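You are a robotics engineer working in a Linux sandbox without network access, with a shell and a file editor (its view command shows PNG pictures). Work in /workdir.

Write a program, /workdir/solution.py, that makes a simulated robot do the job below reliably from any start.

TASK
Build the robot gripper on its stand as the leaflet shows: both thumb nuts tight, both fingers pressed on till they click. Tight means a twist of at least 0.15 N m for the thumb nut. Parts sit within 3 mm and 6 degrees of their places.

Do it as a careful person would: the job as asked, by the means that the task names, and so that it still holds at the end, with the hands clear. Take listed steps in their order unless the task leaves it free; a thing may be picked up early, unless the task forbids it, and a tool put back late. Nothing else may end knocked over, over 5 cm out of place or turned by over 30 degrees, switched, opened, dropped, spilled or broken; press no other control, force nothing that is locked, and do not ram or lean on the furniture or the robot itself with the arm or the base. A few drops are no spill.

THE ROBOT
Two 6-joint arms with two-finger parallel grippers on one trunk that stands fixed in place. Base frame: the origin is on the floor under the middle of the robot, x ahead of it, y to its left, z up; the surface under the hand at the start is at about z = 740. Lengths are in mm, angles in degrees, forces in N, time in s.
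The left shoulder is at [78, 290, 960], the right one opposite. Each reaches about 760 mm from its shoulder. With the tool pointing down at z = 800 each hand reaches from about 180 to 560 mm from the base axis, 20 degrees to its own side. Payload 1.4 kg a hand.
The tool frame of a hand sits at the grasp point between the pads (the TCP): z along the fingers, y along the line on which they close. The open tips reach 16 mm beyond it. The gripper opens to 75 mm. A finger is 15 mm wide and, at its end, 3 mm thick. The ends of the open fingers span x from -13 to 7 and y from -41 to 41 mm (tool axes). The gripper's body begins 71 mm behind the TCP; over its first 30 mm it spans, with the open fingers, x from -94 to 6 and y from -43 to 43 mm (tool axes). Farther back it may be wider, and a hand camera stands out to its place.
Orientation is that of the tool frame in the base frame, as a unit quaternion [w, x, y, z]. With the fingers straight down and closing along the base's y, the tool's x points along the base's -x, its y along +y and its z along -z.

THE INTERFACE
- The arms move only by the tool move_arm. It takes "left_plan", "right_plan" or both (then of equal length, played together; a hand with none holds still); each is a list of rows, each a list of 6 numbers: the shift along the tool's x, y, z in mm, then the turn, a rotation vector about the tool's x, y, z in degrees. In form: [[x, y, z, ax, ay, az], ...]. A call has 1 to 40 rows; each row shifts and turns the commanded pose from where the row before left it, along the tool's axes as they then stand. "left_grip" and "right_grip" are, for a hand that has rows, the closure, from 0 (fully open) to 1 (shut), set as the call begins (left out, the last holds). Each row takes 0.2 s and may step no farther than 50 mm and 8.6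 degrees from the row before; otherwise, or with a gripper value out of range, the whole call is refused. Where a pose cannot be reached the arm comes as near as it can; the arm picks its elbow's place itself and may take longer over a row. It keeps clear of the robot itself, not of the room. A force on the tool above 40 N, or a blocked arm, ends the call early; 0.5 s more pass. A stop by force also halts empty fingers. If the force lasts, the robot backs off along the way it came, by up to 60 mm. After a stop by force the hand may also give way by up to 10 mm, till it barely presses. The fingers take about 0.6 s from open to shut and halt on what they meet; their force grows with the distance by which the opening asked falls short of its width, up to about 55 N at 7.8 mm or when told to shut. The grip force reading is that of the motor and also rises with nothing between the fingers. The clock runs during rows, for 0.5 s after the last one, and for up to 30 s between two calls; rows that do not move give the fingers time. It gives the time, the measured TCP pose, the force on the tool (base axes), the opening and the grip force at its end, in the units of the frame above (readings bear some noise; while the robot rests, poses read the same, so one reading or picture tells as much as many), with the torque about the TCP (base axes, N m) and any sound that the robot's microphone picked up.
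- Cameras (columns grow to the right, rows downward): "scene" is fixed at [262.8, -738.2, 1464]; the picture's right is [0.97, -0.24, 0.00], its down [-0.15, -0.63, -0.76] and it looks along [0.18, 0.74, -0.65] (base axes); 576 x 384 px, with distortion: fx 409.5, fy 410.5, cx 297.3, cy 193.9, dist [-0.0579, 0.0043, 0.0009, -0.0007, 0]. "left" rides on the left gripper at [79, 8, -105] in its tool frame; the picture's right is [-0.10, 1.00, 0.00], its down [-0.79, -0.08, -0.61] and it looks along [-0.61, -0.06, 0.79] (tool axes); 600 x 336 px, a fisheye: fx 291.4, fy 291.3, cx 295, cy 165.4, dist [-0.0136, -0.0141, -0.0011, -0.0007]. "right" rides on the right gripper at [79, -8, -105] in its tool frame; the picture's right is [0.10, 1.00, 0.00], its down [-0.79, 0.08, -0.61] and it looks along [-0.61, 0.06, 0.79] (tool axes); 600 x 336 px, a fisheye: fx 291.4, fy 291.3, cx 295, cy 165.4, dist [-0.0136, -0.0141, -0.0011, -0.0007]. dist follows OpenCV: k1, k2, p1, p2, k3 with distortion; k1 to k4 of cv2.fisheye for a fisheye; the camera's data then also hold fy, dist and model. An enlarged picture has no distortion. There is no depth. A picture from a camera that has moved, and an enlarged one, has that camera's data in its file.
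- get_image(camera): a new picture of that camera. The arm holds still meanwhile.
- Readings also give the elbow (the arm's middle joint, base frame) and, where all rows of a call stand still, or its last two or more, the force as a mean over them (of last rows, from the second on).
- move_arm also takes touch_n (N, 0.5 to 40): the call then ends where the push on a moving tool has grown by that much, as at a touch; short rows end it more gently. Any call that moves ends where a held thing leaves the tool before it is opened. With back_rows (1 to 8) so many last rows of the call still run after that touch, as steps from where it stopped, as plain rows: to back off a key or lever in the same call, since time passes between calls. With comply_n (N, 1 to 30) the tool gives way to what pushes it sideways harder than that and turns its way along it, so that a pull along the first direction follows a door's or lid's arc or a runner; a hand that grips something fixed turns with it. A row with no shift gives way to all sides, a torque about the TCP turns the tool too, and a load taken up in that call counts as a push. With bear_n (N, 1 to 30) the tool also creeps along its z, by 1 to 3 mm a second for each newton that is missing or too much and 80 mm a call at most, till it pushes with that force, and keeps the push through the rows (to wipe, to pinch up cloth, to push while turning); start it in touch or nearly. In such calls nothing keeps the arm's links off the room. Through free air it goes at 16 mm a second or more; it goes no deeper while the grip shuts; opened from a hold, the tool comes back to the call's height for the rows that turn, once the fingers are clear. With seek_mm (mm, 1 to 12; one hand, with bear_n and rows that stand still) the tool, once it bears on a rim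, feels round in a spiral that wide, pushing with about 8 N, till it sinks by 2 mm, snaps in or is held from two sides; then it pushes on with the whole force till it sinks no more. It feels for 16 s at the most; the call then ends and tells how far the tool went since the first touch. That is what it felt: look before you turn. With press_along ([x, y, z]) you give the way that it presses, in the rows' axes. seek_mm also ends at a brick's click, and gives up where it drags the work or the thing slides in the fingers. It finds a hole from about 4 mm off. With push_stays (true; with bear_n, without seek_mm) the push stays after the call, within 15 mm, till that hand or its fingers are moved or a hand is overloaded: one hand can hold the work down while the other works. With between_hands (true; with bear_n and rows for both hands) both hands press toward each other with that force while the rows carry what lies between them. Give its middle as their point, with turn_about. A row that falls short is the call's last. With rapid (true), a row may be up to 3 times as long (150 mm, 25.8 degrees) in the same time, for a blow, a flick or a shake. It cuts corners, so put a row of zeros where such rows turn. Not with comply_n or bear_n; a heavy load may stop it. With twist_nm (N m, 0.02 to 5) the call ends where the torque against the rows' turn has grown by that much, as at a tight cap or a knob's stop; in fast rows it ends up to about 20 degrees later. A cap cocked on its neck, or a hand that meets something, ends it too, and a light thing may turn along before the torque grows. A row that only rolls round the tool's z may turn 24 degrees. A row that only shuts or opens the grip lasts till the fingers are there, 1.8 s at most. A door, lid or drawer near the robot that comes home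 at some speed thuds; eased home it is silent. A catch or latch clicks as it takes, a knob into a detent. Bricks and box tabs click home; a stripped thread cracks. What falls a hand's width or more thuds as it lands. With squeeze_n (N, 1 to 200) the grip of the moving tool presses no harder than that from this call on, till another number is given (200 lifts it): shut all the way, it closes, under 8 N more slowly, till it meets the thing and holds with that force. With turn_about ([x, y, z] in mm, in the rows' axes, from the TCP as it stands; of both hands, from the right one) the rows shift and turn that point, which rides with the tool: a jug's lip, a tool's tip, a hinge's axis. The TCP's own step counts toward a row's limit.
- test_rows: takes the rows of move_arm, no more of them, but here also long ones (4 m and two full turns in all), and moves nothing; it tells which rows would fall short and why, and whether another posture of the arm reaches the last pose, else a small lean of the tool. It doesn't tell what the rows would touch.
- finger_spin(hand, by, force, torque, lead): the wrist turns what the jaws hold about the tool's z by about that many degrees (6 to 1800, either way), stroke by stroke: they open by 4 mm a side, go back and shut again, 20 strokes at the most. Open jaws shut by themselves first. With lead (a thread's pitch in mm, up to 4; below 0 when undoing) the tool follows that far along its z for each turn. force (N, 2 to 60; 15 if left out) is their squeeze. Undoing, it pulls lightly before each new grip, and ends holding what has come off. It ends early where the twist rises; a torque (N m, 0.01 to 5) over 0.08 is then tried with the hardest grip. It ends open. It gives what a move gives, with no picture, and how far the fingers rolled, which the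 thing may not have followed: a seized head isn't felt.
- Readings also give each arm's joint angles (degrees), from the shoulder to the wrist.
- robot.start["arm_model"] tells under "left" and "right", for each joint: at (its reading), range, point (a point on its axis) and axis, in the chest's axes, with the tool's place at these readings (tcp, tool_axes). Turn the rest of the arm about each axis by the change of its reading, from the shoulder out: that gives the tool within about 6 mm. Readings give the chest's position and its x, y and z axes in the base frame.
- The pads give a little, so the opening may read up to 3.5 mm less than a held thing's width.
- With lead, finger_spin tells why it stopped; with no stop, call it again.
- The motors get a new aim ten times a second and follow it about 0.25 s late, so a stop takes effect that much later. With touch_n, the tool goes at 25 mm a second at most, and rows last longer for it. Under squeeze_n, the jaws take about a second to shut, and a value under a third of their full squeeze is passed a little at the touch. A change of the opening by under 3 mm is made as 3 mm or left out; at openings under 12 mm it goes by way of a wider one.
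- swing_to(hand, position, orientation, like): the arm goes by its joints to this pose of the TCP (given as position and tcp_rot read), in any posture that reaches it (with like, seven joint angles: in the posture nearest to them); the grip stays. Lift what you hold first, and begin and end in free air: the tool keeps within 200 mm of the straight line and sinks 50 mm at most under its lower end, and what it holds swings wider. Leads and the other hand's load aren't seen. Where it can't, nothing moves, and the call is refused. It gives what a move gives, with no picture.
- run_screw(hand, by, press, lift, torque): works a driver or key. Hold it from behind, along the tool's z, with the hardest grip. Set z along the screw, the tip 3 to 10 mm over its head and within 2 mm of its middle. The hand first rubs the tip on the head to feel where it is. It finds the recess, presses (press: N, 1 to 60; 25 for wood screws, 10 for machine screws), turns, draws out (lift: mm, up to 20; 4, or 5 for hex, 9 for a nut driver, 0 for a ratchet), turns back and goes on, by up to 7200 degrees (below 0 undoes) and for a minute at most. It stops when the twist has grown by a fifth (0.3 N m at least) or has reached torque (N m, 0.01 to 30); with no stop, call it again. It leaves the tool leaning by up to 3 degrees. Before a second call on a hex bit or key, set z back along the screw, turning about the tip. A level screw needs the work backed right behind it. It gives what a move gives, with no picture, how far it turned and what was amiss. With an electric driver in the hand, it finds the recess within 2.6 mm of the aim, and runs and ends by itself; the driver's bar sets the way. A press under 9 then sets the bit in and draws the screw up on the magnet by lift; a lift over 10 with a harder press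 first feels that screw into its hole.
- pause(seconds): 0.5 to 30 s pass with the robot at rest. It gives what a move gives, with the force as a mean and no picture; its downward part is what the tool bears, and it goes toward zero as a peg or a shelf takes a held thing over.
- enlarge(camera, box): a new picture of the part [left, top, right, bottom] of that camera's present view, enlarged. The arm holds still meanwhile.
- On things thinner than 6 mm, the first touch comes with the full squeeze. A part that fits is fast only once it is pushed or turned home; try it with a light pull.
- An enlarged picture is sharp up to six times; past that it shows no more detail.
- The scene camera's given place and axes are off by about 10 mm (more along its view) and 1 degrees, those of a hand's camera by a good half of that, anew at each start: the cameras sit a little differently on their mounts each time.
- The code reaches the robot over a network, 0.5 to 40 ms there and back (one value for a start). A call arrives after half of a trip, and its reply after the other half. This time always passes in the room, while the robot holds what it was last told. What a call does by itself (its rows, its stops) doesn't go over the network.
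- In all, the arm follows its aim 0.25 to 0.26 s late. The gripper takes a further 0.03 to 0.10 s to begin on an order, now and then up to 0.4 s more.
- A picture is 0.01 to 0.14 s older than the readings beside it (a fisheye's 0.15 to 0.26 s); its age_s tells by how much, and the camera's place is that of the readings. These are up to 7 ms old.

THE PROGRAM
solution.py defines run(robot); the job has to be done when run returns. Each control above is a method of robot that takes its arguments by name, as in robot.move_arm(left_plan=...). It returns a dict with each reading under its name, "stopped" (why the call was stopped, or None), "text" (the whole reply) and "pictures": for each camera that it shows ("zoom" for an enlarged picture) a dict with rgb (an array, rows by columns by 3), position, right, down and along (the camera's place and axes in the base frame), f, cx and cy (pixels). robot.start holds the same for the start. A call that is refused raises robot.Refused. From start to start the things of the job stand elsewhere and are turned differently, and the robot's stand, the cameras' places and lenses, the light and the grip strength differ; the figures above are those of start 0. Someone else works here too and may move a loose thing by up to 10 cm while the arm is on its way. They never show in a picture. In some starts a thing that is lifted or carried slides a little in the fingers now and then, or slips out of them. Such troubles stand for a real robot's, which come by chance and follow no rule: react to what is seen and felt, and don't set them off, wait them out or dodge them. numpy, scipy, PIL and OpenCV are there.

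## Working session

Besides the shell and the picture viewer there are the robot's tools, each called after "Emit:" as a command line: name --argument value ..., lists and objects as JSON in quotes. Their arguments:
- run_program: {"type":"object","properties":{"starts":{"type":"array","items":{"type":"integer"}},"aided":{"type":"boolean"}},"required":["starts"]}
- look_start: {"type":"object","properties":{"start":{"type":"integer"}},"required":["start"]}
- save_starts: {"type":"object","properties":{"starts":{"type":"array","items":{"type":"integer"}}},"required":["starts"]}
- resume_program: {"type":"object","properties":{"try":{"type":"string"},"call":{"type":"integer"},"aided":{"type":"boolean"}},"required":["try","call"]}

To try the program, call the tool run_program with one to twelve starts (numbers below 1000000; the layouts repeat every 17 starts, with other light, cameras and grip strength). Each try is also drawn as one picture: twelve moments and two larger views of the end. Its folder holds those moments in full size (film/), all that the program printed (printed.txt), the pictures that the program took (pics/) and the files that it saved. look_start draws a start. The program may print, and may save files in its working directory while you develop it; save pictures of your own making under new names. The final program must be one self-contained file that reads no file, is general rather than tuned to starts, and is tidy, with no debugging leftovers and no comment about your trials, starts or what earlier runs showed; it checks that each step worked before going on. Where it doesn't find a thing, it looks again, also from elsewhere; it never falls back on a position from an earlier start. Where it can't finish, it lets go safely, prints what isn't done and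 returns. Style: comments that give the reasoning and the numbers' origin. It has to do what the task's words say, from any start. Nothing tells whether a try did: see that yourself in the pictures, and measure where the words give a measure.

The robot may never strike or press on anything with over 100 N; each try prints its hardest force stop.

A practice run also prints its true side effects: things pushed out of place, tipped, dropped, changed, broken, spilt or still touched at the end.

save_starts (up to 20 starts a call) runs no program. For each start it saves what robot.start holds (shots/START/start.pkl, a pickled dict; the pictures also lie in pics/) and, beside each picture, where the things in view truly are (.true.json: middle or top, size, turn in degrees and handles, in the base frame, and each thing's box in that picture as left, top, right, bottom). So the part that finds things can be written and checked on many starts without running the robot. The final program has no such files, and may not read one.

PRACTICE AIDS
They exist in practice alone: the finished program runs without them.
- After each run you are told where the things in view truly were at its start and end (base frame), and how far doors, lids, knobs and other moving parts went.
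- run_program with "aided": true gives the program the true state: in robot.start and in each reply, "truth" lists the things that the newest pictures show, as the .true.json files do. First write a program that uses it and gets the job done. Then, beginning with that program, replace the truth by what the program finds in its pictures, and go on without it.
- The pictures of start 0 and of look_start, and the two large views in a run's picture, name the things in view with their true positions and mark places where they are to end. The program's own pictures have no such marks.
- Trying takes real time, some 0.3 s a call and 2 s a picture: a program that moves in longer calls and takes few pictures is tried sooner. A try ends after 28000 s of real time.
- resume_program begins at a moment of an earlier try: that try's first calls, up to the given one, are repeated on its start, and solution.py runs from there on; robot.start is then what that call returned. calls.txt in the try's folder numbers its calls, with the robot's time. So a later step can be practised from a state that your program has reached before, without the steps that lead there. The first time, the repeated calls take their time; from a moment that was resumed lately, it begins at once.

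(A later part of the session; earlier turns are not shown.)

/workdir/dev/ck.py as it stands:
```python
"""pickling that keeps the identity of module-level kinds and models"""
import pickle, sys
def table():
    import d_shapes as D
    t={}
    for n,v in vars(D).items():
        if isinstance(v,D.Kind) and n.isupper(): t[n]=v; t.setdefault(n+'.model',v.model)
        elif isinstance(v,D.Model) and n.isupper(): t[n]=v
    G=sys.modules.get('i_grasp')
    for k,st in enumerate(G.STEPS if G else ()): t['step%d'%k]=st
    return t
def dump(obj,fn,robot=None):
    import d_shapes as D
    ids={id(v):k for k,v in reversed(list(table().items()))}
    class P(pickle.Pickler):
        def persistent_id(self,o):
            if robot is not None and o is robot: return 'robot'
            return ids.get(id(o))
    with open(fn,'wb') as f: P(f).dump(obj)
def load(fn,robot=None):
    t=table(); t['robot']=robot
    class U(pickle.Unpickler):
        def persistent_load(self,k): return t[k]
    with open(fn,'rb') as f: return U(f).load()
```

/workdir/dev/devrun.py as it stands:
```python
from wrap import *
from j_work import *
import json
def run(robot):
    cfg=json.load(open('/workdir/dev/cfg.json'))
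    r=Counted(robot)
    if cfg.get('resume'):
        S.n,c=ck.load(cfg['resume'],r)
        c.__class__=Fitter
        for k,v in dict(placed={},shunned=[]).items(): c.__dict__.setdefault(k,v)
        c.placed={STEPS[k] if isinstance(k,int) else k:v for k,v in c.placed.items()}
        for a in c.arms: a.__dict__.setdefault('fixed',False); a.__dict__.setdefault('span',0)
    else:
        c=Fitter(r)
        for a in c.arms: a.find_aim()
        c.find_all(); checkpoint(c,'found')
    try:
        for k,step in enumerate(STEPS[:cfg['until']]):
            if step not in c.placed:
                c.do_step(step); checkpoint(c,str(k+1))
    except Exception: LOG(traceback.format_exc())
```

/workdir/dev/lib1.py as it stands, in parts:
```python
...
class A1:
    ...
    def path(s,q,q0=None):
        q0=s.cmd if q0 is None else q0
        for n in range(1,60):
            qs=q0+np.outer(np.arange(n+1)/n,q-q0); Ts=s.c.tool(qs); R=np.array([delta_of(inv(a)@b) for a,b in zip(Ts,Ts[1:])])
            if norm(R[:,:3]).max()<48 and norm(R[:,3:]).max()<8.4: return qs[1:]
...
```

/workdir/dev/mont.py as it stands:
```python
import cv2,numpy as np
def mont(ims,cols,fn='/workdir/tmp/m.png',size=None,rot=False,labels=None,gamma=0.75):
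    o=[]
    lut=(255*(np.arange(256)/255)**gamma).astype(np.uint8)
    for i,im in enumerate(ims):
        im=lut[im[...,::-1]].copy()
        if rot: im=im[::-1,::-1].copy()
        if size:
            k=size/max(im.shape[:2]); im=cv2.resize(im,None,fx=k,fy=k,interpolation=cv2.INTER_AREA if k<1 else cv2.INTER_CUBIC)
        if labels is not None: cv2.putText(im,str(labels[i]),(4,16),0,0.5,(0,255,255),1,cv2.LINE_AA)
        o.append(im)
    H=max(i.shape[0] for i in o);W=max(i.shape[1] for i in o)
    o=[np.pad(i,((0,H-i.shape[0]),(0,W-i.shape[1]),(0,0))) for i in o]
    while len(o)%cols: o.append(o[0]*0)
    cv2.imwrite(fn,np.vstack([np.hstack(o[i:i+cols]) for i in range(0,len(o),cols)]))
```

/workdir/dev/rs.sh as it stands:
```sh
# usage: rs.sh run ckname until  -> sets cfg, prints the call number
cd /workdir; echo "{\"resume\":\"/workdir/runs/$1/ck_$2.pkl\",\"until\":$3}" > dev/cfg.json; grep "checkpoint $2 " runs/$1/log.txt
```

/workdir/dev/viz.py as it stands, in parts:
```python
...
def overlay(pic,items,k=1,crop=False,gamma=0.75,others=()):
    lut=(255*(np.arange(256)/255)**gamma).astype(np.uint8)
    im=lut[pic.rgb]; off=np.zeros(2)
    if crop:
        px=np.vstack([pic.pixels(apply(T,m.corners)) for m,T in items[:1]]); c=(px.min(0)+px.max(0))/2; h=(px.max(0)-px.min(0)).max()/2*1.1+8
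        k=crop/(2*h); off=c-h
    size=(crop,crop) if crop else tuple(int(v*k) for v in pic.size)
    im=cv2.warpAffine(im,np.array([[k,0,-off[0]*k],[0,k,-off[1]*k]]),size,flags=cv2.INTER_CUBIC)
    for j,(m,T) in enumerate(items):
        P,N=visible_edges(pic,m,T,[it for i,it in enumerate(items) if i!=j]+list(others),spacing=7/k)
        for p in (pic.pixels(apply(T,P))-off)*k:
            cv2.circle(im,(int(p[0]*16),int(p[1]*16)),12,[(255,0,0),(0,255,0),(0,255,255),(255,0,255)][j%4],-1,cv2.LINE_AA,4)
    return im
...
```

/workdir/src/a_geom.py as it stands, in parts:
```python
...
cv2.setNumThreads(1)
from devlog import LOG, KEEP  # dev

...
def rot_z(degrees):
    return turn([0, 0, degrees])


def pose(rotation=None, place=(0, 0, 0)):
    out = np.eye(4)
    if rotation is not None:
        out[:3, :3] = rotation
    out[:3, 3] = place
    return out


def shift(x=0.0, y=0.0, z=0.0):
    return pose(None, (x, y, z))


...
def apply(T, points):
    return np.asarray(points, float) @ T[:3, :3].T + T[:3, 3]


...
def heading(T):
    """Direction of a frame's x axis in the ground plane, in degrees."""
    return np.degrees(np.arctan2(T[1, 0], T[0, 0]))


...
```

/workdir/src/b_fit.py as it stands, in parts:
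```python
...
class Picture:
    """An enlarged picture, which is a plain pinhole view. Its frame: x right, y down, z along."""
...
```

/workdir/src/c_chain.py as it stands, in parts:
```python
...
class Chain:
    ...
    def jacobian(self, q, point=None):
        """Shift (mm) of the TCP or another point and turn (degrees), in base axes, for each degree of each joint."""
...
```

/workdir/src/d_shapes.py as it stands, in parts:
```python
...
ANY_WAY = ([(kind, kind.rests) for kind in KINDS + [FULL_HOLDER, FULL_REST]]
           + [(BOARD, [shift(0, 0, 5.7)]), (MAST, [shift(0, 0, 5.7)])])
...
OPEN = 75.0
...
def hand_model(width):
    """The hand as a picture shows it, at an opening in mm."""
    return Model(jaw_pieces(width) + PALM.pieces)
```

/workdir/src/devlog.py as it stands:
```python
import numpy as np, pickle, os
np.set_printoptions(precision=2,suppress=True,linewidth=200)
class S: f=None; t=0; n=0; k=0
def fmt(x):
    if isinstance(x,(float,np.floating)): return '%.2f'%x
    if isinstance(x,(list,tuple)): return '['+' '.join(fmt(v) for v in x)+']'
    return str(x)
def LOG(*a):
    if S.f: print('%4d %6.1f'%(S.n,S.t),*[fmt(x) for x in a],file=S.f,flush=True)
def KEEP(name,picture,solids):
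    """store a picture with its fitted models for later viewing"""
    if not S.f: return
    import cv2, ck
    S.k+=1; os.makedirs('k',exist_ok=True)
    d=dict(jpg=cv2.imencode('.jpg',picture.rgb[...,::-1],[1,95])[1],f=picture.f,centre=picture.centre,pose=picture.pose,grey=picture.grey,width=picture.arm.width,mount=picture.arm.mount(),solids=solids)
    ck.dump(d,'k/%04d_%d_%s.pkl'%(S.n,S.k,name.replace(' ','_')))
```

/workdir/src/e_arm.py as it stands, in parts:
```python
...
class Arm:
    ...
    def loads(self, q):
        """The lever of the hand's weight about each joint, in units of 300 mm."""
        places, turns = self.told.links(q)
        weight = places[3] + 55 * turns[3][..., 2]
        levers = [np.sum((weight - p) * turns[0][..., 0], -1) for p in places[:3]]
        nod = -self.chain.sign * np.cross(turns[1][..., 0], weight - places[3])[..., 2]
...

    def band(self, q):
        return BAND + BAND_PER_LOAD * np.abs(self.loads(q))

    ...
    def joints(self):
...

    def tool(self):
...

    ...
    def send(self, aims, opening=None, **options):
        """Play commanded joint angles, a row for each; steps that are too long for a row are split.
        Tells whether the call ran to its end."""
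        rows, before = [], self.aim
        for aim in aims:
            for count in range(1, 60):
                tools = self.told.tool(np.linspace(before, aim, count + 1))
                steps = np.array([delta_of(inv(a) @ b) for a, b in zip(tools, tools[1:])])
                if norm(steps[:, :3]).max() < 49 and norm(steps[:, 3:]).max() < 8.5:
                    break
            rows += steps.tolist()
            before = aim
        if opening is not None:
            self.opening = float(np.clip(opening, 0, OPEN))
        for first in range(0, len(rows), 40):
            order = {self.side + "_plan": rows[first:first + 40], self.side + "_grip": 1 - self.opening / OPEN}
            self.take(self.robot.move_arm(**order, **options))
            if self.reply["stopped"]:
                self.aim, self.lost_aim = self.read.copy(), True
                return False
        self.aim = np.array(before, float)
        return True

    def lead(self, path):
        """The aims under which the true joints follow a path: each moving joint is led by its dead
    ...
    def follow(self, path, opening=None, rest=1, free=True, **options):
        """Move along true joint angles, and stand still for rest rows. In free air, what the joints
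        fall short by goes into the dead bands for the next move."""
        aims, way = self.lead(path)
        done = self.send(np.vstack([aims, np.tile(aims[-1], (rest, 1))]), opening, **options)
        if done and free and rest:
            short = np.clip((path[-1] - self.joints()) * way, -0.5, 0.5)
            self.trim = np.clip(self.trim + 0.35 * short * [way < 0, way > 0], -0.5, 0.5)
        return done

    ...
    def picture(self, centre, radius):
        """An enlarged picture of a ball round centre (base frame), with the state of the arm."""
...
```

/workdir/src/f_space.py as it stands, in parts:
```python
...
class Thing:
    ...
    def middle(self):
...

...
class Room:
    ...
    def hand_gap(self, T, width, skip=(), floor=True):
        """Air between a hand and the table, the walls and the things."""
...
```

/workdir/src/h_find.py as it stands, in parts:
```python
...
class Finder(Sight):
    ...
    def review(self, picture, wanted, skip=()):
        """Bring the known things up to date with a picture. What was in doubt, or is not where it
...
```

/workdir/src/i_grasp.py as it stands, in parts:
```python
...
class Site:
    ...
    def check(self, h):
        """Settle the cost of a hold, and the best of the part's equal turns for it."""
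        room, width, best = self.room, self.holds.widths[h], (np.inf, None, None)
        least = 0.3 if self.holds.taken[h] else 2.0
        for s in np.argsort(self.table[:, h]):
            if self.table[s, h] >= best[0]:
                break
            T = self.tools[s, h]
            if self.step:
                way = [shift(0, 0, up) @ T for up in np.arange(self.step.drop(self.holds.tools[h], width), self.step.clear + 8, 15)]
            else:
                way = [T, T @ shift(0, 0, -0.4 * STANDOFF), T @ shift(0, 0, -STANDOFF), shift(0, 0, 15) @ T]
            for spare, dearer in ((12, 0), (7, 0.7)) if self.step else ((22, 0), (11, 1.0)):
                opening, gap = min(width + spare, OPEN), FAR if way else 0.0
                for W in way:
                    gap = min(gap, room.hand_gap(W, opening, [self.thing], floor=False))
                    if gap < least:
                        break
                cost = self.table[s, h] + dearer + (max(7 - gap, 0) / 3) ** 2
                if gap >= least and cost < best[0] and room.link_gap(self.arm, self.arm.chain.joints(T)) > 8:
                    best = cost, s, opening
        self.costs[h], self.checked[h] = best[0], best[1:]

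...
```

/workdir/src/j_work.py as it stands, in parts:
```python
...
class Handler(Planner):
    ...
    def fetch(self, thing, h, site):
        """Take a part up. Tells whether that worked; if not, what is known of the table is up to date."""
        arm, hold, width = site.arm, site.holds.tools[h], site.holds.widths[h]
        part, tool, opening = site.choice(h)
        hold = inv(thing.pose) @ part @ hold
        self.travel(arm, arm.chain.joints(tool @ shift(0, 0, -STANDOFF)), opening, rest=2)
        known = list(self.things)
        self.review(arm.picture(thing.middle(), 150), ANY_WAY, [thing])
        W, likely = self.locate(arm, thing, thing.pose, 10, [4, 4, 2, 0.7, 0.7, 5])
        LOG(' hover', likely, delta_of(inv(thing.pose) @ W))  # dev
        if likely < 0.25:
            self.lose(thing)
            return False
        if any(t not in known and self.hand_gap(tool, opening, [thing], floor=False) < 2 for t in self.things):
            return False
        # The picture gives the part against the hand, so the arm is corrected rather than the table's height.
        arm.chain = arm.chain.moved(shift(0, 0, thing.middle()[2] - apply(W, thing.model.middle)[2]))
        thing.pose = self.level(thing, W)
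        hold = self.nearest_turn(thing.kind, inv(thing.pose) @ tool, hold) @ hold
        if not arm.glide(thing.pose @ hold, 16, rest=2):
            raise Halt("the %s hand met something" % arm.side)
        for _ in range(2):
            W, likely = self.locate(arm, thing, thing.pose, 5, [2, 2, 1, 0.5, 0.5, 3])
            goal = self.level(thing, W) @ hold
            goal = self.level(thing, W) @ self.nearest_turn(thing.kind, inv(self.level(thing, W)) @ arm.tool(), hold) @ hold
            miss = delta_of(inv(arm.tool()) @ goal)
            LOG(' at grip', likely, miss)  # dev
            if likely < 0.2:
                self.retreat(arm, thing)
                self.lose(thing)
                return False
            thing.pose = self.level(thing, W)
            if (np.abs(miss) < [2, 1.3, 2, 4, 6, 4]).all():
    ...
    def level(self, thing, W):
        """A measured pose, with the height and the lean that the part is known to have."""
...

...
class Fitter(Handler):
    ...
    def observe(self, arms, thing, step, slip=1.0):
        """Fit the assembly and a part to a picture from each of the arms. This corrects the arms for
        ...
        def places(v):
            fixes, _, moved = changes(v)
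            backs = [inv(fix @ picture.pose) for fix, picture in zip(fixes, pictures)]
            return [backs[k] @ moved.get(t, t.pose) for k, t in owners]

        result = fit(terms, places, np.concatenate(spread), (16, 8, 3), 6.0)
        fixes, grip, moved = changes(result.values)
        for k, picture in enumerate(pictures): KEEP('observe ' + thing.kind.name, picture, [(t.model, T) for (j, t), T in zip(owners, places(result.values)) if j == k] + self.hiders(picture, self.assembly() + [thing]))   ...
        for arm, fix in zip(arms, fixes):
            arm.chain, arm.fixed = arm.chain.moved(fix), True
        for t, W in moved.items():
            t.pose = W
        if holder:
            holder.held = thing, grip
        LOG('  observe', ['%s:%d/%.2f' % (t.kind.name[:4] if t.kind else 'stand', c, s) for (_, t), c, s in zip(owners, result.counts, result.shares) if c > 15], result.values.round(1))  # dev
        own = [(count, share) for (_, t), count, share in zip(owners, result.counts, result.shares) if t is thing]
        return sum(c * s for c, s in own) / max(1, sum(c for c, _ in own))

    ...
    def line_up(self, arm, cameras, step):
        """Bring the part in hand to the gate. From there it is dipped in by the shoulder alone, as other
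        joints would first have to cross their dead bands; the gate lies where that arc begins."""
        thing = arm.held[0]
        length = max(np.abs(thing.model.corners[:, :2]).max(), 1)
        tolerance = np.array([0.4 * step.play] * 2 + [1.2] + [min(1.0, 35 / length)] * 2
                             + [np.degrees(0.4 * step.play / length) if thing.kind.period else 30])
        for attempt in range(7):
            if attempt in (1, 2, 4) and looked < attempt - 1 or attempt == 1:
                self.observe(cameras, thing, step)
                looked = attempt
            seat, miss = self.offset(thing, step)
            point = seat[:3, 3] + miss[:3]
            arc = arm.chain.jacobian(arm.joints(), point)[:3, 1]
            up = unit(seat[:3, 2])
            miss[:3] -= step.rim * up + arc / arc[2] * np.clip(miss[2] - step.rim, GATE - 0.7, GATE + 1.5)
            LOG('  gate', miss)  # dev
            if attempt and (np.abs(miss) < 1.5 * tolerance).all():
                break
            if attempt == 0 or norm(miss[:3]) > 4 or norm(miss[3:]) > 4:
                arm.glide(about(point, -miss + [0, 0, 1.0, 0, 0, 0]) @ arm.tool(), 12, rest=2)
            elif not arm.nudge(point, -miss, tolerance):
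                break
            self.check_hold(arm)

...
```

```bash
cd /workdir && python - <<'E'
import re
p='src/j_work.py'; s=open(p).read()
s=s.replace("""            goal = self.level(thing, W) @ hold
            goal = self.level(thing, W) @ self.nearest_turn""","""            goal = self.level(thing, W) @ self.nearest_turn""")
s=s.replace("""            if attempt in (1, 2, 4) and looked < attempt - 1 or attempt == 1:
                self.observe(cameras, thing, step)
                looked = attempt
""","""            if attempt in (1, 4):
                self.observe(cameras, thing, step)
""")
open(p,'w').write(s)
p='dev/devrun.py'; s=open(p).read()
s=s.replace("""        for a in c.arms: a.__dict__""","""        if 'found' in cfg['resume']: snap(c)
        for a in c.arms: a.__dict__""")
s=s.replace("def run(robot):","""def snap(c):
    for t in c.things[1:]:
        rests=[shift(0,0,18)] if t.kind is COVER else [shift(0,0,5.7)] if t.kind in (BOARD,MAST) else t.kind.rests if t.kind else [np.eye(4)]
        r=max(rests,key=lambda r:r[2,:3]@t.pose[2,:3]); W=pose(rot_z(heading(t.pose@inv(r))))@r
        t.pose=shift(*(t.middle()-apply(W,t.model.middle))[:2],c.table)@W
def run(robot):""")
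open(p,'w').write(s)
E
cat > dev/kv.py <<'E'
"""kv.py run pattern-or-numbers... [size=] [cols=] [raw] -> tmp/m.png of kept pictures with overlays"""
import sys; sys.path[:0]=['/workdir/src','/workdir/dev']
from viz import *
from i_grasp import *
import ck,glob,os
def loadk(f):
    d=ck.load(f); p=Picture.__new__(Picture); p.rgb=cv2.imdecode(d['jpg'],1)[...,::-1].copy(); p.f=d['f']; p.centre=d['centre']; p.size=np.array(p.rgb.shape[1::-1]); p.pose=d['pose']; p.grey=d['grey']
    p.hand=(hand_model(round(d['width'],1)),inv(d['mount'])); return p,d['solids']
if __name__=='__main__':
    o=dict(a.split('=') for a in sys.argv[2:] if '=' in a); run=glob.glob('/workdir/runs/'+sys.argv[1]+'*')[0]
    fs=sorted(glob.glob(run+'/k/*.pkl'),key=lambda f:int(os.path.basename(f).split('_')[1]))
    sel=[]
    for a in sys.argv[2:]:
        if '=' in a: continue
        if a[0].isdigit():
            lo,hi=(a.split('-')*2)[:2]; sel+=[f for f in fs if int(lo)<=int(os.path.basename(f)[:4])<=int(hi)]
        else: sel+=[f for f in fs if a in os.path.basename(f)]
    size=int(o.get('size',400)); ims=[]
    for f in sel:
        p,solids=loadk(f); k=size/p.size.max()
        ims.append(overlay(p,[] if o.get('raw') else solids,k,gamma=1))
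    mont(ims,int(o.get('cols',3)),labels=[os.path.basename(f)[:-4] for f in sel]); print(len(ims))
E
sh dev/rs.sh 016_start25 found 3
```

```text
  67  130.5 checkpoint found cpu 39.51
```

Emit:
resume_program --try "016_start25" --call 67

```text
start 25: the program ran to its end; ended at 271 s after 118 calls; force stops 0; side effects: gripper capacitor is still touched; picture: runs/017_start25/film.png
truly, at the start (base frame, mm): gear motor middle [534.0, -172.0, 769.0], turned -170.0 degrees; driver board middle [439.0, 147.0, 764.0], turned -88.0 degrees; capacitor middle [504.0, -28.0, 755.0], turned -115.0 degrees; gripper shell middle [441.0, 347.0, 763.0], turned -47.0 degrees; guide deck middle [308.0, 395.0, 748.0], turned -96.0 degrees; brass pinion middle [536.0, 126.0, 750.0], turned 58.0 degrees; slotted cover middle [602.0, -343.0, 761.0], turned -121.0 degrees; toothed rack middle [203.0, 375.0, 757.0], turned 107.0 degrees; finger pad middle [210.0, -438.0, 753.0], turned -43.0 degrees; toothed rack middle [386.0, 102.0, 757.0], turned -90.0 degrees; finger pad middle [427.0, -443.0, 753.0], turned 40.0 degrees; camera mast middle [441.0, 97.0, 776.0], turned -88.0 degrees; wrist camera middle [276.0, -363.0, 752.0], turned 160.0 degrees; thumb nut middle [266.0, -202.0, 749.0], turned -112.0 degrees; gripper finger middle [241.0, 4.0, 748.0], turned 53.0 degrees; thumb nut middle [444.0, -137.0, 749.0], turned -41.0 degrees
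truly, at the end (base frame, mm): gear motor middle [414.0, -45.0, 808.0], turned 99.0 degrees; driver board middle [439.0, 147.0, 764.0], turned -88.0 degrees; capacitor middle [409.0, -78.0, 810.0], turned -108.0 degrees; gripper shell middle [441.0, 347.0, 763.0], turned -47.0 degrees; guide deck middle [308.0, 395.0, 748.0], turned -96.0 degrees; brass pinion middle [536.0, 126.0, 750.0], turned 58.0 degrees; slotted cover middle [602.0, -343.0, 761.0], turned -121.0 degrees; toothed rack middle [203.0, 375.0, 757.0], turned 107.0 degrees; finger pad middle [210.0, -438.0, 753.0], turned -43.0 degrees; toothed rack middle [386.0, 102.0, 757.0], turned -90.0 degrees; finger pad middle [427.0, -443.0, 753.0], turned 40.0 degrees; camera mast middle [441.0, 97.0, 776.0], turned -88.0 degrees; wrist camera middle [276.0, -363.0, 752.0], turned 160.0 degrees; thumb nut middle [266.0, -202.0, 749.0], turned -112.0 degrees; gripper finger middle [241.0, 4.0, 748.0], turned 53.0 degrees; thumb nut middle [444.0, -137.0, 749.0], turned -41.0 degrees
```

```bash
cd /workdir && cut -c1-260 runs/017_start25/log.txt; ls runs/017_start25/k
```

```text
  67    0.0 plan motor@[534, -170, 769]/0.69 0.00 [[r [ 534. -170.] 30 0 0.00] [r seat 30 0 0.00]]
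  69  136.3 review []
  69  136.3   blob brass [138. -44.] []
  69  136.3   blob wood [120. -32.] []
  69  136.3   blob wood [566. 216.] []
  69  136.3   blob black [148. -54.] []
  69  136.3   blob black [566. 214.] [[camera 0.55]]
  69  136.3   blob black [ 387. -227.] []
  69  136.3   blob black [ 543. -181.] [[motor 0.39] [camera 0.21]]
  69  136.3   blob grey [198. -90.] [[mast 0.45]]
  69  136.3   blob grey [ 609. -157.] [[shell 0.21] [rack 0.29] [mast 0.47] [rest 0.24]]
  69  136.3   blob grey [ 390. -221.] []
  69  136.3   blob grey [ 542. -185.] []
  69  136.3   blob grey [557. 270.] [[mast 0.28]]
  70  136.3  hover 0.74 [-0.35 -2.81 -3.72 -0.06 -0.09 -0.2 ]
  72  142.1  at grip 0.71 [-0.93 -2.81 -0.95  0.04 -0.12 -0.  ]
  74  143.4  at grip 0.72 [-0.15 -3.12 -1.53  0.33  0.29 -0.  ]
  76  147.2  shut 29.40 30.00 31.90
  78  149.0  in hand 0.67 [ 0.14 -0.15 -0.54  0.51 -1.   -0.14] 29.40
  78  149.0 plan motor@[534, -173, 769]/0.69 0.00 [[r seat 30 1 0.00]]
  79  153.1  watcher True 4088 32 369.78 0.00 0.14
  81  158.1   observe [moto:238/0.65 stand:1601/0.85] [ 0.6 -0.1  0.1 -0.   0.  -0.2 -0.1 -0.   0.2 -0.1  0.2 -0. ]
  81  158.1   gate [-2.67  1.56 14.31  0.31  0.56 -0.  ]
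  84  159.9   observe [moto:266/0.65 stand:1570/0.85 moto:93/0.62 stand:1219/0.74] [-0.6  0.1  0.2 -0.   0.   0.2 -0.1  0.7  0.8  0.2  0.1 -0.   0.7 -0.1 -1.3  0.1 -0.2  0. ]
  84  159.9   gate [-1.59  0.1   0.22  0.1  -0.11 -0.  ]
  84  159.9    nudge [ 1.59 -0.1  -0.22 -0.1   0.11  0.  ] [ 0.    0.    0.   -0.27  0.   -1.31] [-0.64  0.81  0.17 -0.2   1.   -0.96]
  85  161.5   gate [ 2.43 -0.49  0.   -0.02 -0.74 -0.  ]
  85  161.5    nudge [-2.43  0.49 -0.    0.02  0.74  0.  ] [0.   0.   0.   0.38 0.   2.35] [-0.57  0.7   0.25 -0.3   0.58 -1.  ]
  86  162.9   gate [ 0.69 -0.62 -0.16 -0.24 -0.44 -0.  ]
  86  162.9    nudge [-0.69  0.62  0.16  0.24  0.44  0.  ] [0.   0.   0.   0.06 0.   1.18] [-0.4   0.7  -0.18  1.    0.61  1.  ]
  89  164.2   observe [moto:273/0.66 stand:1512/0.85 moto:93/0.84 stand:1226/0.72] [ 0.4  0.2 -0.1  0.1 -0.  -0.1  0.2  0.  -0.  -0.   0.   0.  -0.1  0.   0.4  0.1  0.7 -0. ]
  89  164.2   gate [-1.59 -0.03 -2.19 -0.93  0.36 -0.  ]
  89  164.2    nudge [ 1.59  0.03  2.19  0.93 -0.36  0.  ] [ 0.    0.   -0.54  0.33  0.   -1.19] [-0.65  0.59 -0.34  1.    0.47  0.68]
  90  165.7   gate [ 0.77 -0.47 -0.44 -0.73  0.25 -0.  ]
  90  165.7    nudge [-0.77  0.47  0.44  0.73 -0.25  0.  ] [0.   0.   0.   0.09 0.   1.07] [-0.35  0.5  -1.    1.    0.58 -1.  ]
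  91  167.1   gate [ 0.69  0.26 -0.16 -0.69  0.16  0.  ]
  91  167.1    nudge [-0.69 -0.26  0.16  0.69 -0.16 -0.  ] [0.   0.   0.   0.15 0.   0.24] [-0.34  0.56 -1.    1.    0.57  1.  ]
  93  170.2   dip to 0 [ 0.69 -0.27 -0.38 -0.16 -0.36  0.  ] [ 7.5  5.3 -1. ]
  94  171.1   dip to -2.00 [ 0.13 -0.09 -0.74 -0.22 -0.3  -0.  ] [-5.7 -3.1 -0.6]
  96  171.1   observe [moto:252/0.65 stand:1299/0.83 moto:54/0.83 stand:1282/0.71] [-0.3 -0.6 -0.2 -0.1  0.   0.1  0.1 -0.3 -0.2 -0.  -0.   0.  -0.1  0.   0.1 -0.4 -0.2 -0. ]
  96  171.1  down [-0.63 -0.2  -0.73  0.18 -0.31 -0.  ]
 101  176.1   observe [moto:264/0.78 stand:1633/0.88 moto:176/0.73 stand:1276/0.73] [ 0.6  1.6 -0.2  0.  -0.1  0.1  0.2 -0.3 -0.1 -0.   0.  -0.  -0.6  0.  -0.6 -0.4 -0.  -0.1]
 101  176.1 SEATED motor [-0.56 -0.61 -0.56 -0.38 -0.04  0.  ]
 101  176.1 checkpoint 1 cpu 8.04
 101  176.1 plan capacitor@[502, -28, 755]/0.67 1.04 [[r [502. -28.] 16 0 0.12] [r seat 16 0 0.92]]
 103  182.0 review []
 103  182.0   blob grey [464. -26.] [[shell 0.38] [mast 0.29]]
 103  182.0   blob grey [513. -22.] []
 104  182.0  hover 0.76 [ 3.16 -2.85 -2.84 -0.17 -0.3   0.  ]
 106  185.5  at grip 0.71 [ 1.37  2.39  0.08 -0.23  0.33 -0.  ]
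 108  186.8  at grip 0.70 [ 0.88 -0.4  -0.16 -0.18  0.32  0.  ]
 109  189.5  shut 14.70 16.00 31.90
 111  191.2  in hand 0.75 [-1.44 -0.02  2.59 -0.05  1.53 -0.02] 14.70
 111  191.2 plan capacitor@[505, -30, 755]/0.67 0.87 [[r seat 16 1 0.87]]
 111  191.2  watcher False 4000 31 398.77 0.78 0.77
 113  194.8   observe [capa:102/0.91 stand:1166/0.88 moto:234/0.70] [-0.3 -0.3  0.2  0.1 -0.  -0.1 -0.1 -0.   0.1  0.  -0.   0. ]
 113  194.8   gate [-3.11 -2.71 38.12 -0.33  0.27 -0.  ]
 115  196.7   observe [capa:109/0.91 stand:886/0.85 moto:355/0.70] [-0.2  0.   0.2  0.1  0.1  0.1 -0.  -0.   0.1  0.3  0.  -0. ]
 115  196.7   gate [-3.92 -1.36  3.42 -0.09  1.33 -0.  ]
 116  198.1   gate [-3.84 -0.46  1.09 -0.26  0.91 -0.  ]
 117  199.5   gate [-3.43 -1.32  0.   -0.23  0.68 -0.  ]
 117  199.5    nudge [ 3.43  1.32 -0.    0.23 -0.68  0.  ] [ 0.    0.    0.   -0.41  0.    2.4 ] [-0.65 -1.    0.39 -1.    1.   -0.92]
 119  200.8   observe [capa:112/0.91 stand:839/0.81 moto:381/0.69] [-0.8  0.9 -0.3  0.1  0.1  0.1 -0.1  0.   0.   0.2 -0.1 -0. ]
 119  200.8   gate [-2.13 -2.64  0.   -0.38  0.77 -0.  ]
 119  200.8    nudge [ 2.13  2.64 -0.    0.38 -0.77  0.  ] [ 0.    0.    0.   -1.74  0.   -7.27] [-0.15 -1.   -0.06 -1.    0.86  1.  ]
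 120  202.3   gate [-6.24 -1.23  0.   -0.16  0.57 -0.  ]
 121  203.6   gate [-6.65 -1.26  0.   -0.51  0.97 -0.  ]
 123  206.7   dip to -2.00 [-5.1  -2.09  4.45 -0.47  1.35 -0.  ] [-0.1 -0.7  7.1]
 124  206.7   observe [capa:115/0.89 stand:798/0.77 moto:392/0.69] [-0.2 -0.9  0.4  0.   0.1  0.1 -0.2  0.   0.2 -0.  -0.2 -0. ]
 124  206.7  down [-4.08 -4.55  4.72 -0.55  1.3  -0.  ]
 125  208.0   gate [-6.09 -6.1   0.   -0.94  1.37 -0.  ]
 127  209.3   observe [capa:127/0.92 stand:925/0.84 moto:365/0.68] [ 0.5 -0.  -0.4  0.   0.  -0.1  0.3 -0.  -0.3 -0.2  0.4  0. ]
 127  209.3   gate [-5.43 -6.21  0.   -0.49  1.31 -0.  ]
 128  210.8   gate [-6.16 -4.9   0.   -0.91  1.21 -0.  ]
 129  212.1   gate [-5.96 -4.5   0.   -0.83  1.3  -0.  ]
 131  213.4   observe [capa:124/0.93 stand:891/0.85 moto:371/0.68] [-0.2 -0.2 -0.2 -0.   0.  -0.   0.   0.  -0.1  0.  -0.1 -0. ]
 131  213.4   gate [-5.67 -5.72  0.   -0.87  1.32 -0.  ]
 132  214.9   gate [-6.34 -4.4   0.2  -0.83  1.39 -0.  ]
 133  216.2   gate [-6.51 -3.82  0.31 -0.83  1.37 -0.  ]
 135  219.3   dip to -2.00 [-5.25 -0.09  4.87  0.3   1.3   0.  ] [4.4 3.2 1.4]
 136  219.3   observe [capa:117/0.88 stand:810/0.80 moto:389/0.66] [-0.3  0.3  0.2 -0.  -0.   0.  -0.1  0.   0.   0.1 -0.2 -0. ]
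 136  219.3  down [-4.79 -1.41  4.88  0.05  1.29  0.  ]
 137  220.5   gate [-7.81 -0.91  3.71  0.02  1.46  0.  ]
 139  221.8   observe [capa:121/0.90 stand:868/0.85 moto:367/0.67] [ 0.1 -0.1  0.2  0.1 -0.   0.   0.  -0.   0.  -0.   0.1  0. ]
 139  221.8   gate [-6.63 -2.85  0.85 -0.09  1.58  0.  ]
 140  223.3   gate [-7.42 -1.6   0.41 -0.58  1.39 -0.  ]
 141  224.6   gate [-7.37 -1.95  0.63 -0.61  1.42 -0.  ]
 143  225.9   observe [capa:123/0.90 stand:871/0.85 moto:366/0.69] [ 0.3 -0.1 -0.   0.   0.   0.   0.   0.  -0.1 -0.  -0.  -0. ]
 143  225.9   gate [-6.63 -3.38  0.51 -0.61  1.36 -0.  ]
 144  227.4   gate [-7.42 -2.04  0.56 -0.61  1.41  0.  ]
 145  228.7   gate [-7.37 -2.68  0.6  -0.8   1.58  0.  ]
 147  231.8   dip to -2.00 [-5.04 -4.16  4.96 -0.8   1.4   0.  ] [1.  0.5 6.9]
 148  231.8   observe [capa:120/0.90 stand:823/0.81 moto:391/0.67] [-0.3  0.2  0.2  0.   0.  -0.  -0.  -0.   0.1  0.  -0.  -0. ]
 148  231.8  down [-4.21 -5.64  4.93 -0.84  1.34 -0.  ]
 149  233.0   gate [-6.48 -7.11  1.45 -1.22  1.33  0.  ]
 151  234.4   observe [capa:128/0.93 stand:904/0.84 moto:363/0.70] [ 0.3 -0.3 -0.3 -0.  -0.  -0.1  0.2  0.  -0.2 -0.1  0.1 -0. ]
 151  234.4   gate [-5.92 -6.23  0.88 -0.62  1.44  0.  ]
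 152  235.8   gate [-6.64 -5.14  0.23 -1.33  1.17  0.  ]
 153  237.1   gate [-6.62 -4.84  0.43 -0.73  1.44 -0.  ]
 155  238.5   observe [capa:126/0.92 stand:899/0.84 moto:372/0.69] [-0.1  0.   0.   0.   0.  -0.  -0.1 -0.1  0.1  0.1 -0.1  0. ]
 155  238.5   gate [-6.38 -5.52  0.06 -0.85  1.61 -0.  ]
 156  239.9   gate [-6.8  -4.37  0.35 -0.72  1.5  -0.  ]
 157  241.2   gate [-6.64 -4.71  0.19 -1.01  1.33  0.  ]
 159  244.3   dip to -2.00 [-5.89 -0.24  5.07 -0.24  1.28 -0.  ] [0.5 0.4 8.6]
 160  244.3   observe [capa:118/0.87 stand:808/0.78 moto:394/0.68] [ 0.1 -0.1  0.2 -0.   0.  -0.  -0.1  0.   0.   0.1 -0.1 -0. ]
 160  244.3  down [-5.22 -1.7   5.07 -0.37  1.32 -0.  ]
 161  245.6   gate [-7.97 -1.63  0.44 -0.4   1.58 -0.  ]
 163  246.9   observe [capa:123/0.89 stand:874/0.84 moto:369/0.67] [-0.4  0.5 -0.3  0.1  0.   0.1  0.   0.  -0.   0.   0.1 -0. ]
 163  246.9   gate [-7.07 -2.63  0.   -0.4   1.46 -0.  ]
 164  248.4   gate [-7.6  -2.01  0.68 -0.39  1.56 -0.  ]
 165  249.7   gate [-7.55 -2.44  0.63 -0.49  1.52 -0.  ]
 167  251.0   observe [capa:124/0.90 stand:873/0.86 moto:368/0.68] [ 0.1  0.1  0.2  0.1 -0.   0.  -0.  -0.   0.1 -0.1  0.   0. ]
 167  251.0   gate [-7.   -3.51  0.77 -0.42  1.49  0.  ]
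 168  252.5   gate [-7.29 -2.35  0.43 -0.7   1.39 -0.  ]
 169  253.8   gate [-7.51 -2.89  0.35 -0.83  1.43 -0.  ]
 171  256.9   dip to -2.00 [-4.72 -2.15  4.95  0.08  1.02 -0.  ] [4.9 2.1 2.1]
 172  256.9   observe [capa:117/0.89 stand:828/0.79 moto:392/0.67] [-0.  -0.1  0.   0.   0.1 -0.  -0.1 -0.   0.1  0.1 -0.1  0. ]
 172  256.9  down [-4.62 -3.16  4.85 -0.06  1.09 -0.  ]
 173  258.1   gate [-6.49 -4.6   0.   -0.87  0.91 -0.  ]
 175  259.5   observe [capa:127/0.89 stand:884/0.83 moto:371/0.68] [ 0.3 -0.2 -0.  -0.  -0.1 -0.   0.1  0.  -0.2 -0.1  0.2 -0. ]
 175  259.5   gate [-6.02 -4.81  0.   -0.73  1.26 -0.  ]
 176  260.9   gate [-6.6  -3.63  0.   -0.68  1.37  0.  ]
 177  262.2   gate [-6.54 -3.46  0.   -0.88  1.15  0.  ]
 179  263.7   observe [capa:125/0.90 stand:870/0.85 moto:371/0.68] [-0.1  0.1 -0.  -0.1 -0.   0.   0.1  0.  -0.1 -0.  -0.  -0. ]
 179  263.7   gate [-6.48 -4.82  0.   -0.9   1.55 -0.  ]
 180  265.1   gate [-7.3  -2.85  0.08 -0.61  1.48  0.  ]
 181  266.4   gate [-6.62 -3.63  0.   -0.69  1.4  -0.  ]
 183  269.5   dip to -2.00 [-5.31 -1.96  4.81  0.11  1.6   0.  ] [1.1 1.  5.9]
 184  269.5   observe [capa:119/0.92 stand:813/0.80 moto:392/0.67] [-0.3  0.1  0.2 -0.   0.   0.  -0.1 -0.   0.1  0.  -0.1  0. ]
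 184  269.5  down [-4.68 -3.77  4.84  0.    1.56  0.  ]
 185  270.8 Traceback (most recent call last):
  File "/workdir/dev/devrun.py", line 26, in run
    c.do_step(step); checkpoint(c,str(k+1))
    ~~~~~~~~~^^^^^^
  File "/workdir/src/j_work.py", line 354, in do_step
    return self.fit_part(holder, step, part, opening)
           ~~~~~~~~~~~~~^^^^^^^^^^^^^^^^^^^^^^^^^^^^^
  File "/workdir/src/j_work.py", line 330, in fit_part
    raise Halt("the %s won't go in" % thing.kind.name)
e_arm.Halt: the capacitor won't go in

0070_1_locate_motor.pkl
0072_2_locate_motor.pkl
0074_3_locate_motor.pkl
0078_4_hand_motor.pkl
0081_5_observe_motor.pkl
0084_6_observe_motor.pkl
0084_7_observe_motor.pkl
0089_8_observe_motor.pkl
0089_9_observe_motor.pkl
0096_10_observe_motor.pkl
0096_11_observe_motor.pkl
0101_12_observe_motor.pkl
0101_13_observe_motor.pkl
0104_14_locate_capacitor.pkl
0106_15_locate_capacitor.pkl
0108_16_locate_capacitor.pkl
0111_17_hand_capacitor.pkl
0113_18_observe_capacitor.pkl
0115_19_observe_capacitor.pkl
0119_20_observe_capacitor.pkl
0124_21_observe_capacitor.pkl
0127_22_observe_capacitor.pkl
0131_23_observe_capacitor.pkl
0136_24_observe_capacitor.pkl
0139_25_observe_capacitor.pkl
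0143_26_observe_capacitor.pkl
0148_27_observe_capacitor.pkl
0151_28_observe_capacitor.pkl
0155_29_observe_capacitor.pkl
0160_30_observe_capacitor.pkl
0163_31_observe_capacitor.pkl
0167_32_observe_capacitor.pkl
0172_33_observe_capacitor.pkl
0175_34_observe_capacitor.pkl
0179_35_observe_capacitor.pkl
0184_36_observe_capacitor.pkl
```

View /workdir/runs/017_start25/film.png

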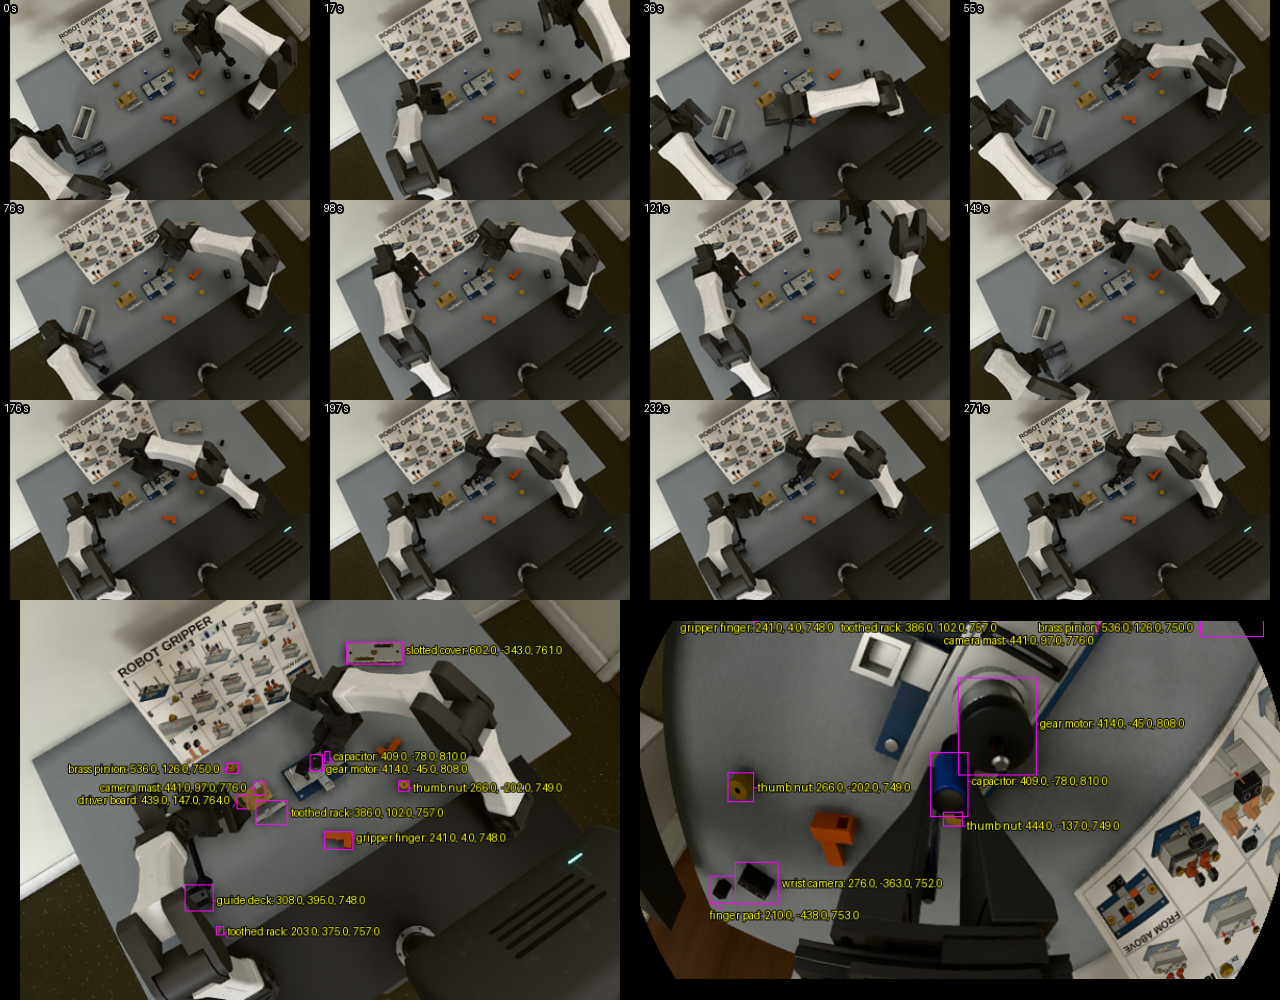

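```bash
cd /workdir && python dev/kv.py 017 72 84 101 115 124 127 cols=4 size=380; sed -n 110,125p runs/017_start25/calls.txt | cut -c1-250
```

```text
110 191.2 s move_arm
111 191.2 s enlarge
112 194.8 s move_arm
113 194.8 s enlarge
114 196.7 s move_arm
115 196.7 s enlarge
116 198.1 s move_arm
117 199.5 s move_arm
118 200.8 s move_arm
119 200.9 s enlarge
120 202.3 s move_arm
121 203.6 s move_arm
122 205.0 s move_arm
123 206.7 s move_arm
124 206.7 s enlarge
125 208.0 s move_armTraceback (most recent call last):
  File "/workdir/dev/kv.py", line 21, in <module>
    ims.append(overlay(p,[] if o.get('raw') else solids,k,gamma=1))
               ~~~~~~~^^^^^^^^^^^^^^^^^^^^^^^^^^^^^^^^^^^^^^^^^^^^
  File "/workdir/dev/viz.py", line 15, in overlay
    P,N=visible_edges(pic,m,T,[it for i,it in enumerate(items) if i!=j]+list(others),spacing=7/k)
        ~~~~~~~~~~~~~^^^^^^^^^^^^^^^^^^^^^^^^^^^^^^^^^^^^^^^^^^^^^^^^^^^^^^^^^^^^^^^^^^^^^^^^^^^^
  File "/workdir/src/b_fit.py", line 77, in visible_edges
    points, along = model.lines(eye)
                    ~~~~~~~~~~~^^^^^
  File "/workdir/src/a_geom.py", line 255, in lines
    found = [self.creases()] + [o for p in self.pieces if p.drawn for o in p.outline(eye)]
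             ~~~~~~~~~~~~^^
  File "/workdir/src/a_geom.py", line 242, in creases
    points, along = (np.vstack(v) for v in zip(*found))
    ^^^^^^^^^^^^^
ValueError: not enough values to unpack (expected 2, got 0)
```

View /workdir/tmp/m.png

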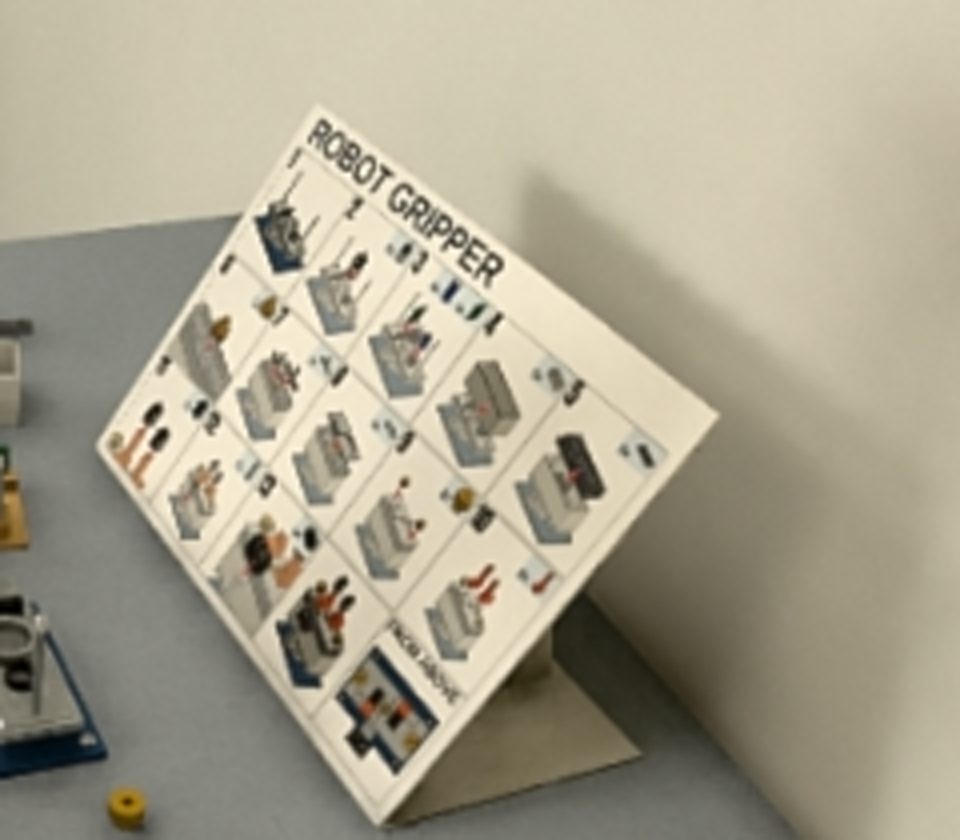

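```bash
cd /workdir && sed -i 's/    for j,(m,T) in enumerate(items):/    for j,(m,T) in enumerate(items):\n        if not any(p.drawn for p in m.pieces): continue/' dev/viz.py && python dev/kv.py 017 72 84 101 115 124 127 cols=4 size=380
```

```text
8
```

View /workdir/tmp/m.png

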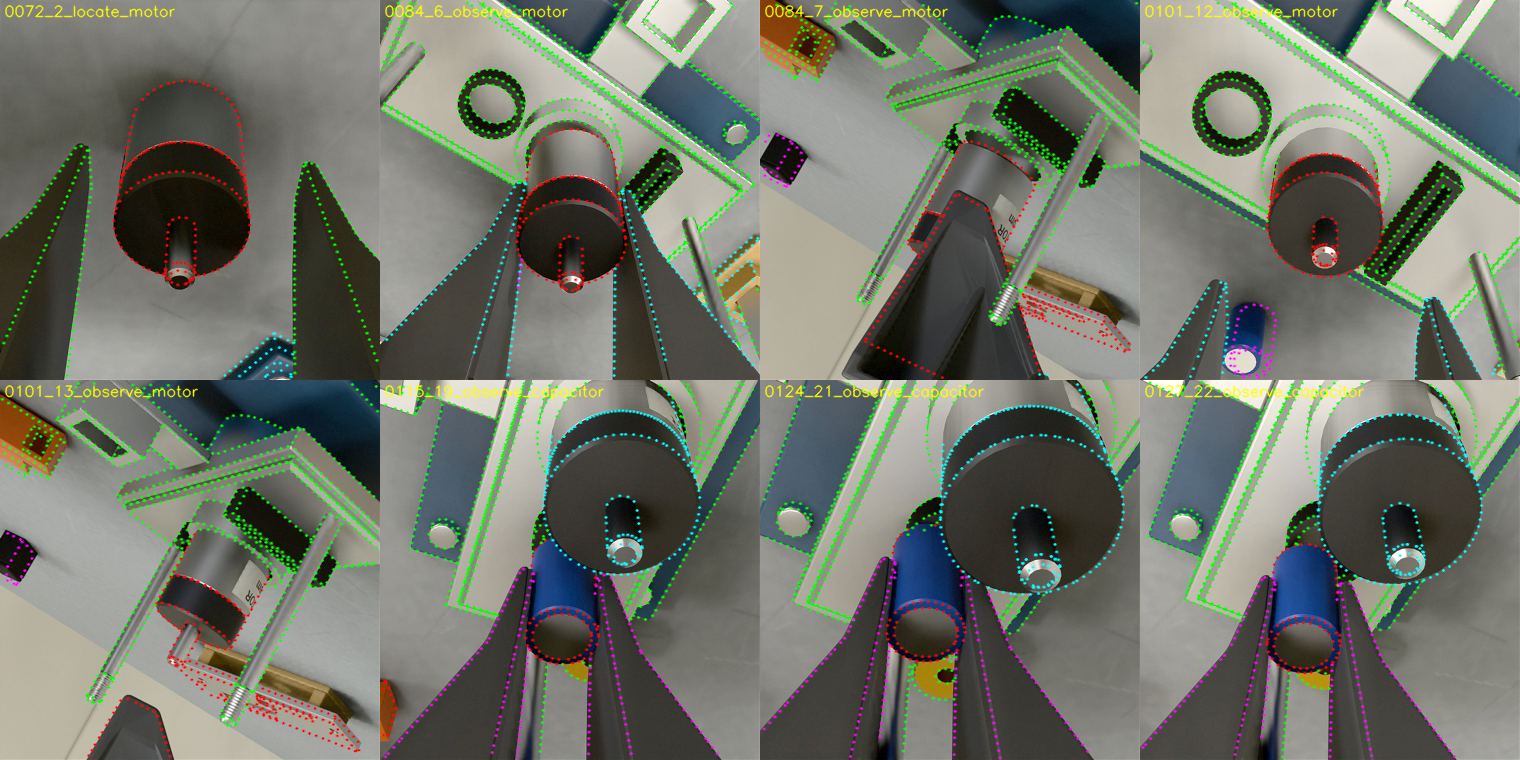

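```bash
cd /workdir && python - <<'E'
p='src/i_grasp.py'; s=open(p).read()
s=s.replace("""            for spare, dearer in ((12, 0), (7, 0.7)) if self.step else ((22, 0), (11, 1.0)):
                opening, gap = min(width + spare, OPEN), FAR if way else 0.0
""","""            shut = min([room.hand_gap(W, width, [self.thing], floor=False) for W in way[:None if self.step else 1]], default=0.0)
            for spare, dearer in ((12, 0), (7, 0.7)) if self.step else ((22, 0), (11, 1.0)):
                opening, gap = min(width + spare, OPEN), shut
""")
s=s.replace("""                for W in way:
                    gap = min(gap, room.hand_gap(W, opening, [self.thing], floor=False))
                    if gap < least:
                        break
""","""                for W in way:
                    if gap >= least:
                        gap = min(gap, room.hand_gap(W, opening, [self.thing], floor=False))
""")
open(p,'w').write(s)
p='src/devlog.py'; s=open(p).read()
s+='''def DATA(name,**k):
    if S.f: pickle.dump((name,S.n,S.t,k),open('data.pkl','ab'))
'''
open(p,'w').write(s)
p='src/a_geom.py'; s=open(p).read()
s=s.replace("import LOG, KEEP","import LOG, KEEP, DATA"); open(p,'w').write(s)
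p='src/e_arm.py'; s=open(p).read()
s=s.replace("""        rows, before = [], self.aim
""","""        rows, before = [], self.aim
        was = self.aim, self.read  # dev
""")
s=s.replace("""        self.aim = np.array(before, float)
        return True
""","""        self.aim = np.array(before, float)
        DATA('send', side=self.side, was=was, aims=aims, read=self.read, band=self.band(self.read), loads=self.loads(self.read), held=self.held and self.held[0].kind.name, trim=self.trim, force=self.force)  # dev
        return True
""")
s=s.replace("""        if done and free and rest:
""","""        DATA('follow', goal=path[-1], got=self.joints(), way=way, free=free, rest=rest, J=self.chain.jacobian(self.joints()))  # dev
        if done and free and rest:
""")
open(p,'w').write(s)
p='src/j_work.py'; s=open(p).read()
s=s.replace("""        known = list(self.things)
        self.review(arm.picture(thing.middle(), 150), ANY_WAY, [thing])
""","")
s=s.replace("""        if any(t not in known and self.hand_gap(tool, opening, [thing], floor=False) < 2 for t in self.things):
            return False
""","")
s=s.replace("if thing.kind.period else 30])","if thing.kind.period else 2])")
s=s.replace("""        for arm, fix in zip(arms, fixes):
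""","""        for arm, fix in zip(arms, fixes):
            DATA('fix', side=arm.side, read=arm.read, aim=arm.aim, tool=fix @ arm.tool(), was=arm.tool(), fixed=arm.fixed, J=arm.chain.jacobian(arm.joints()))  # dev
""")
open(p,'w').write(s)
E
sh dev/rs.sh 016_start25 found 5
```

```text
  67  130.5 checkpoint found cpu 39.51
```

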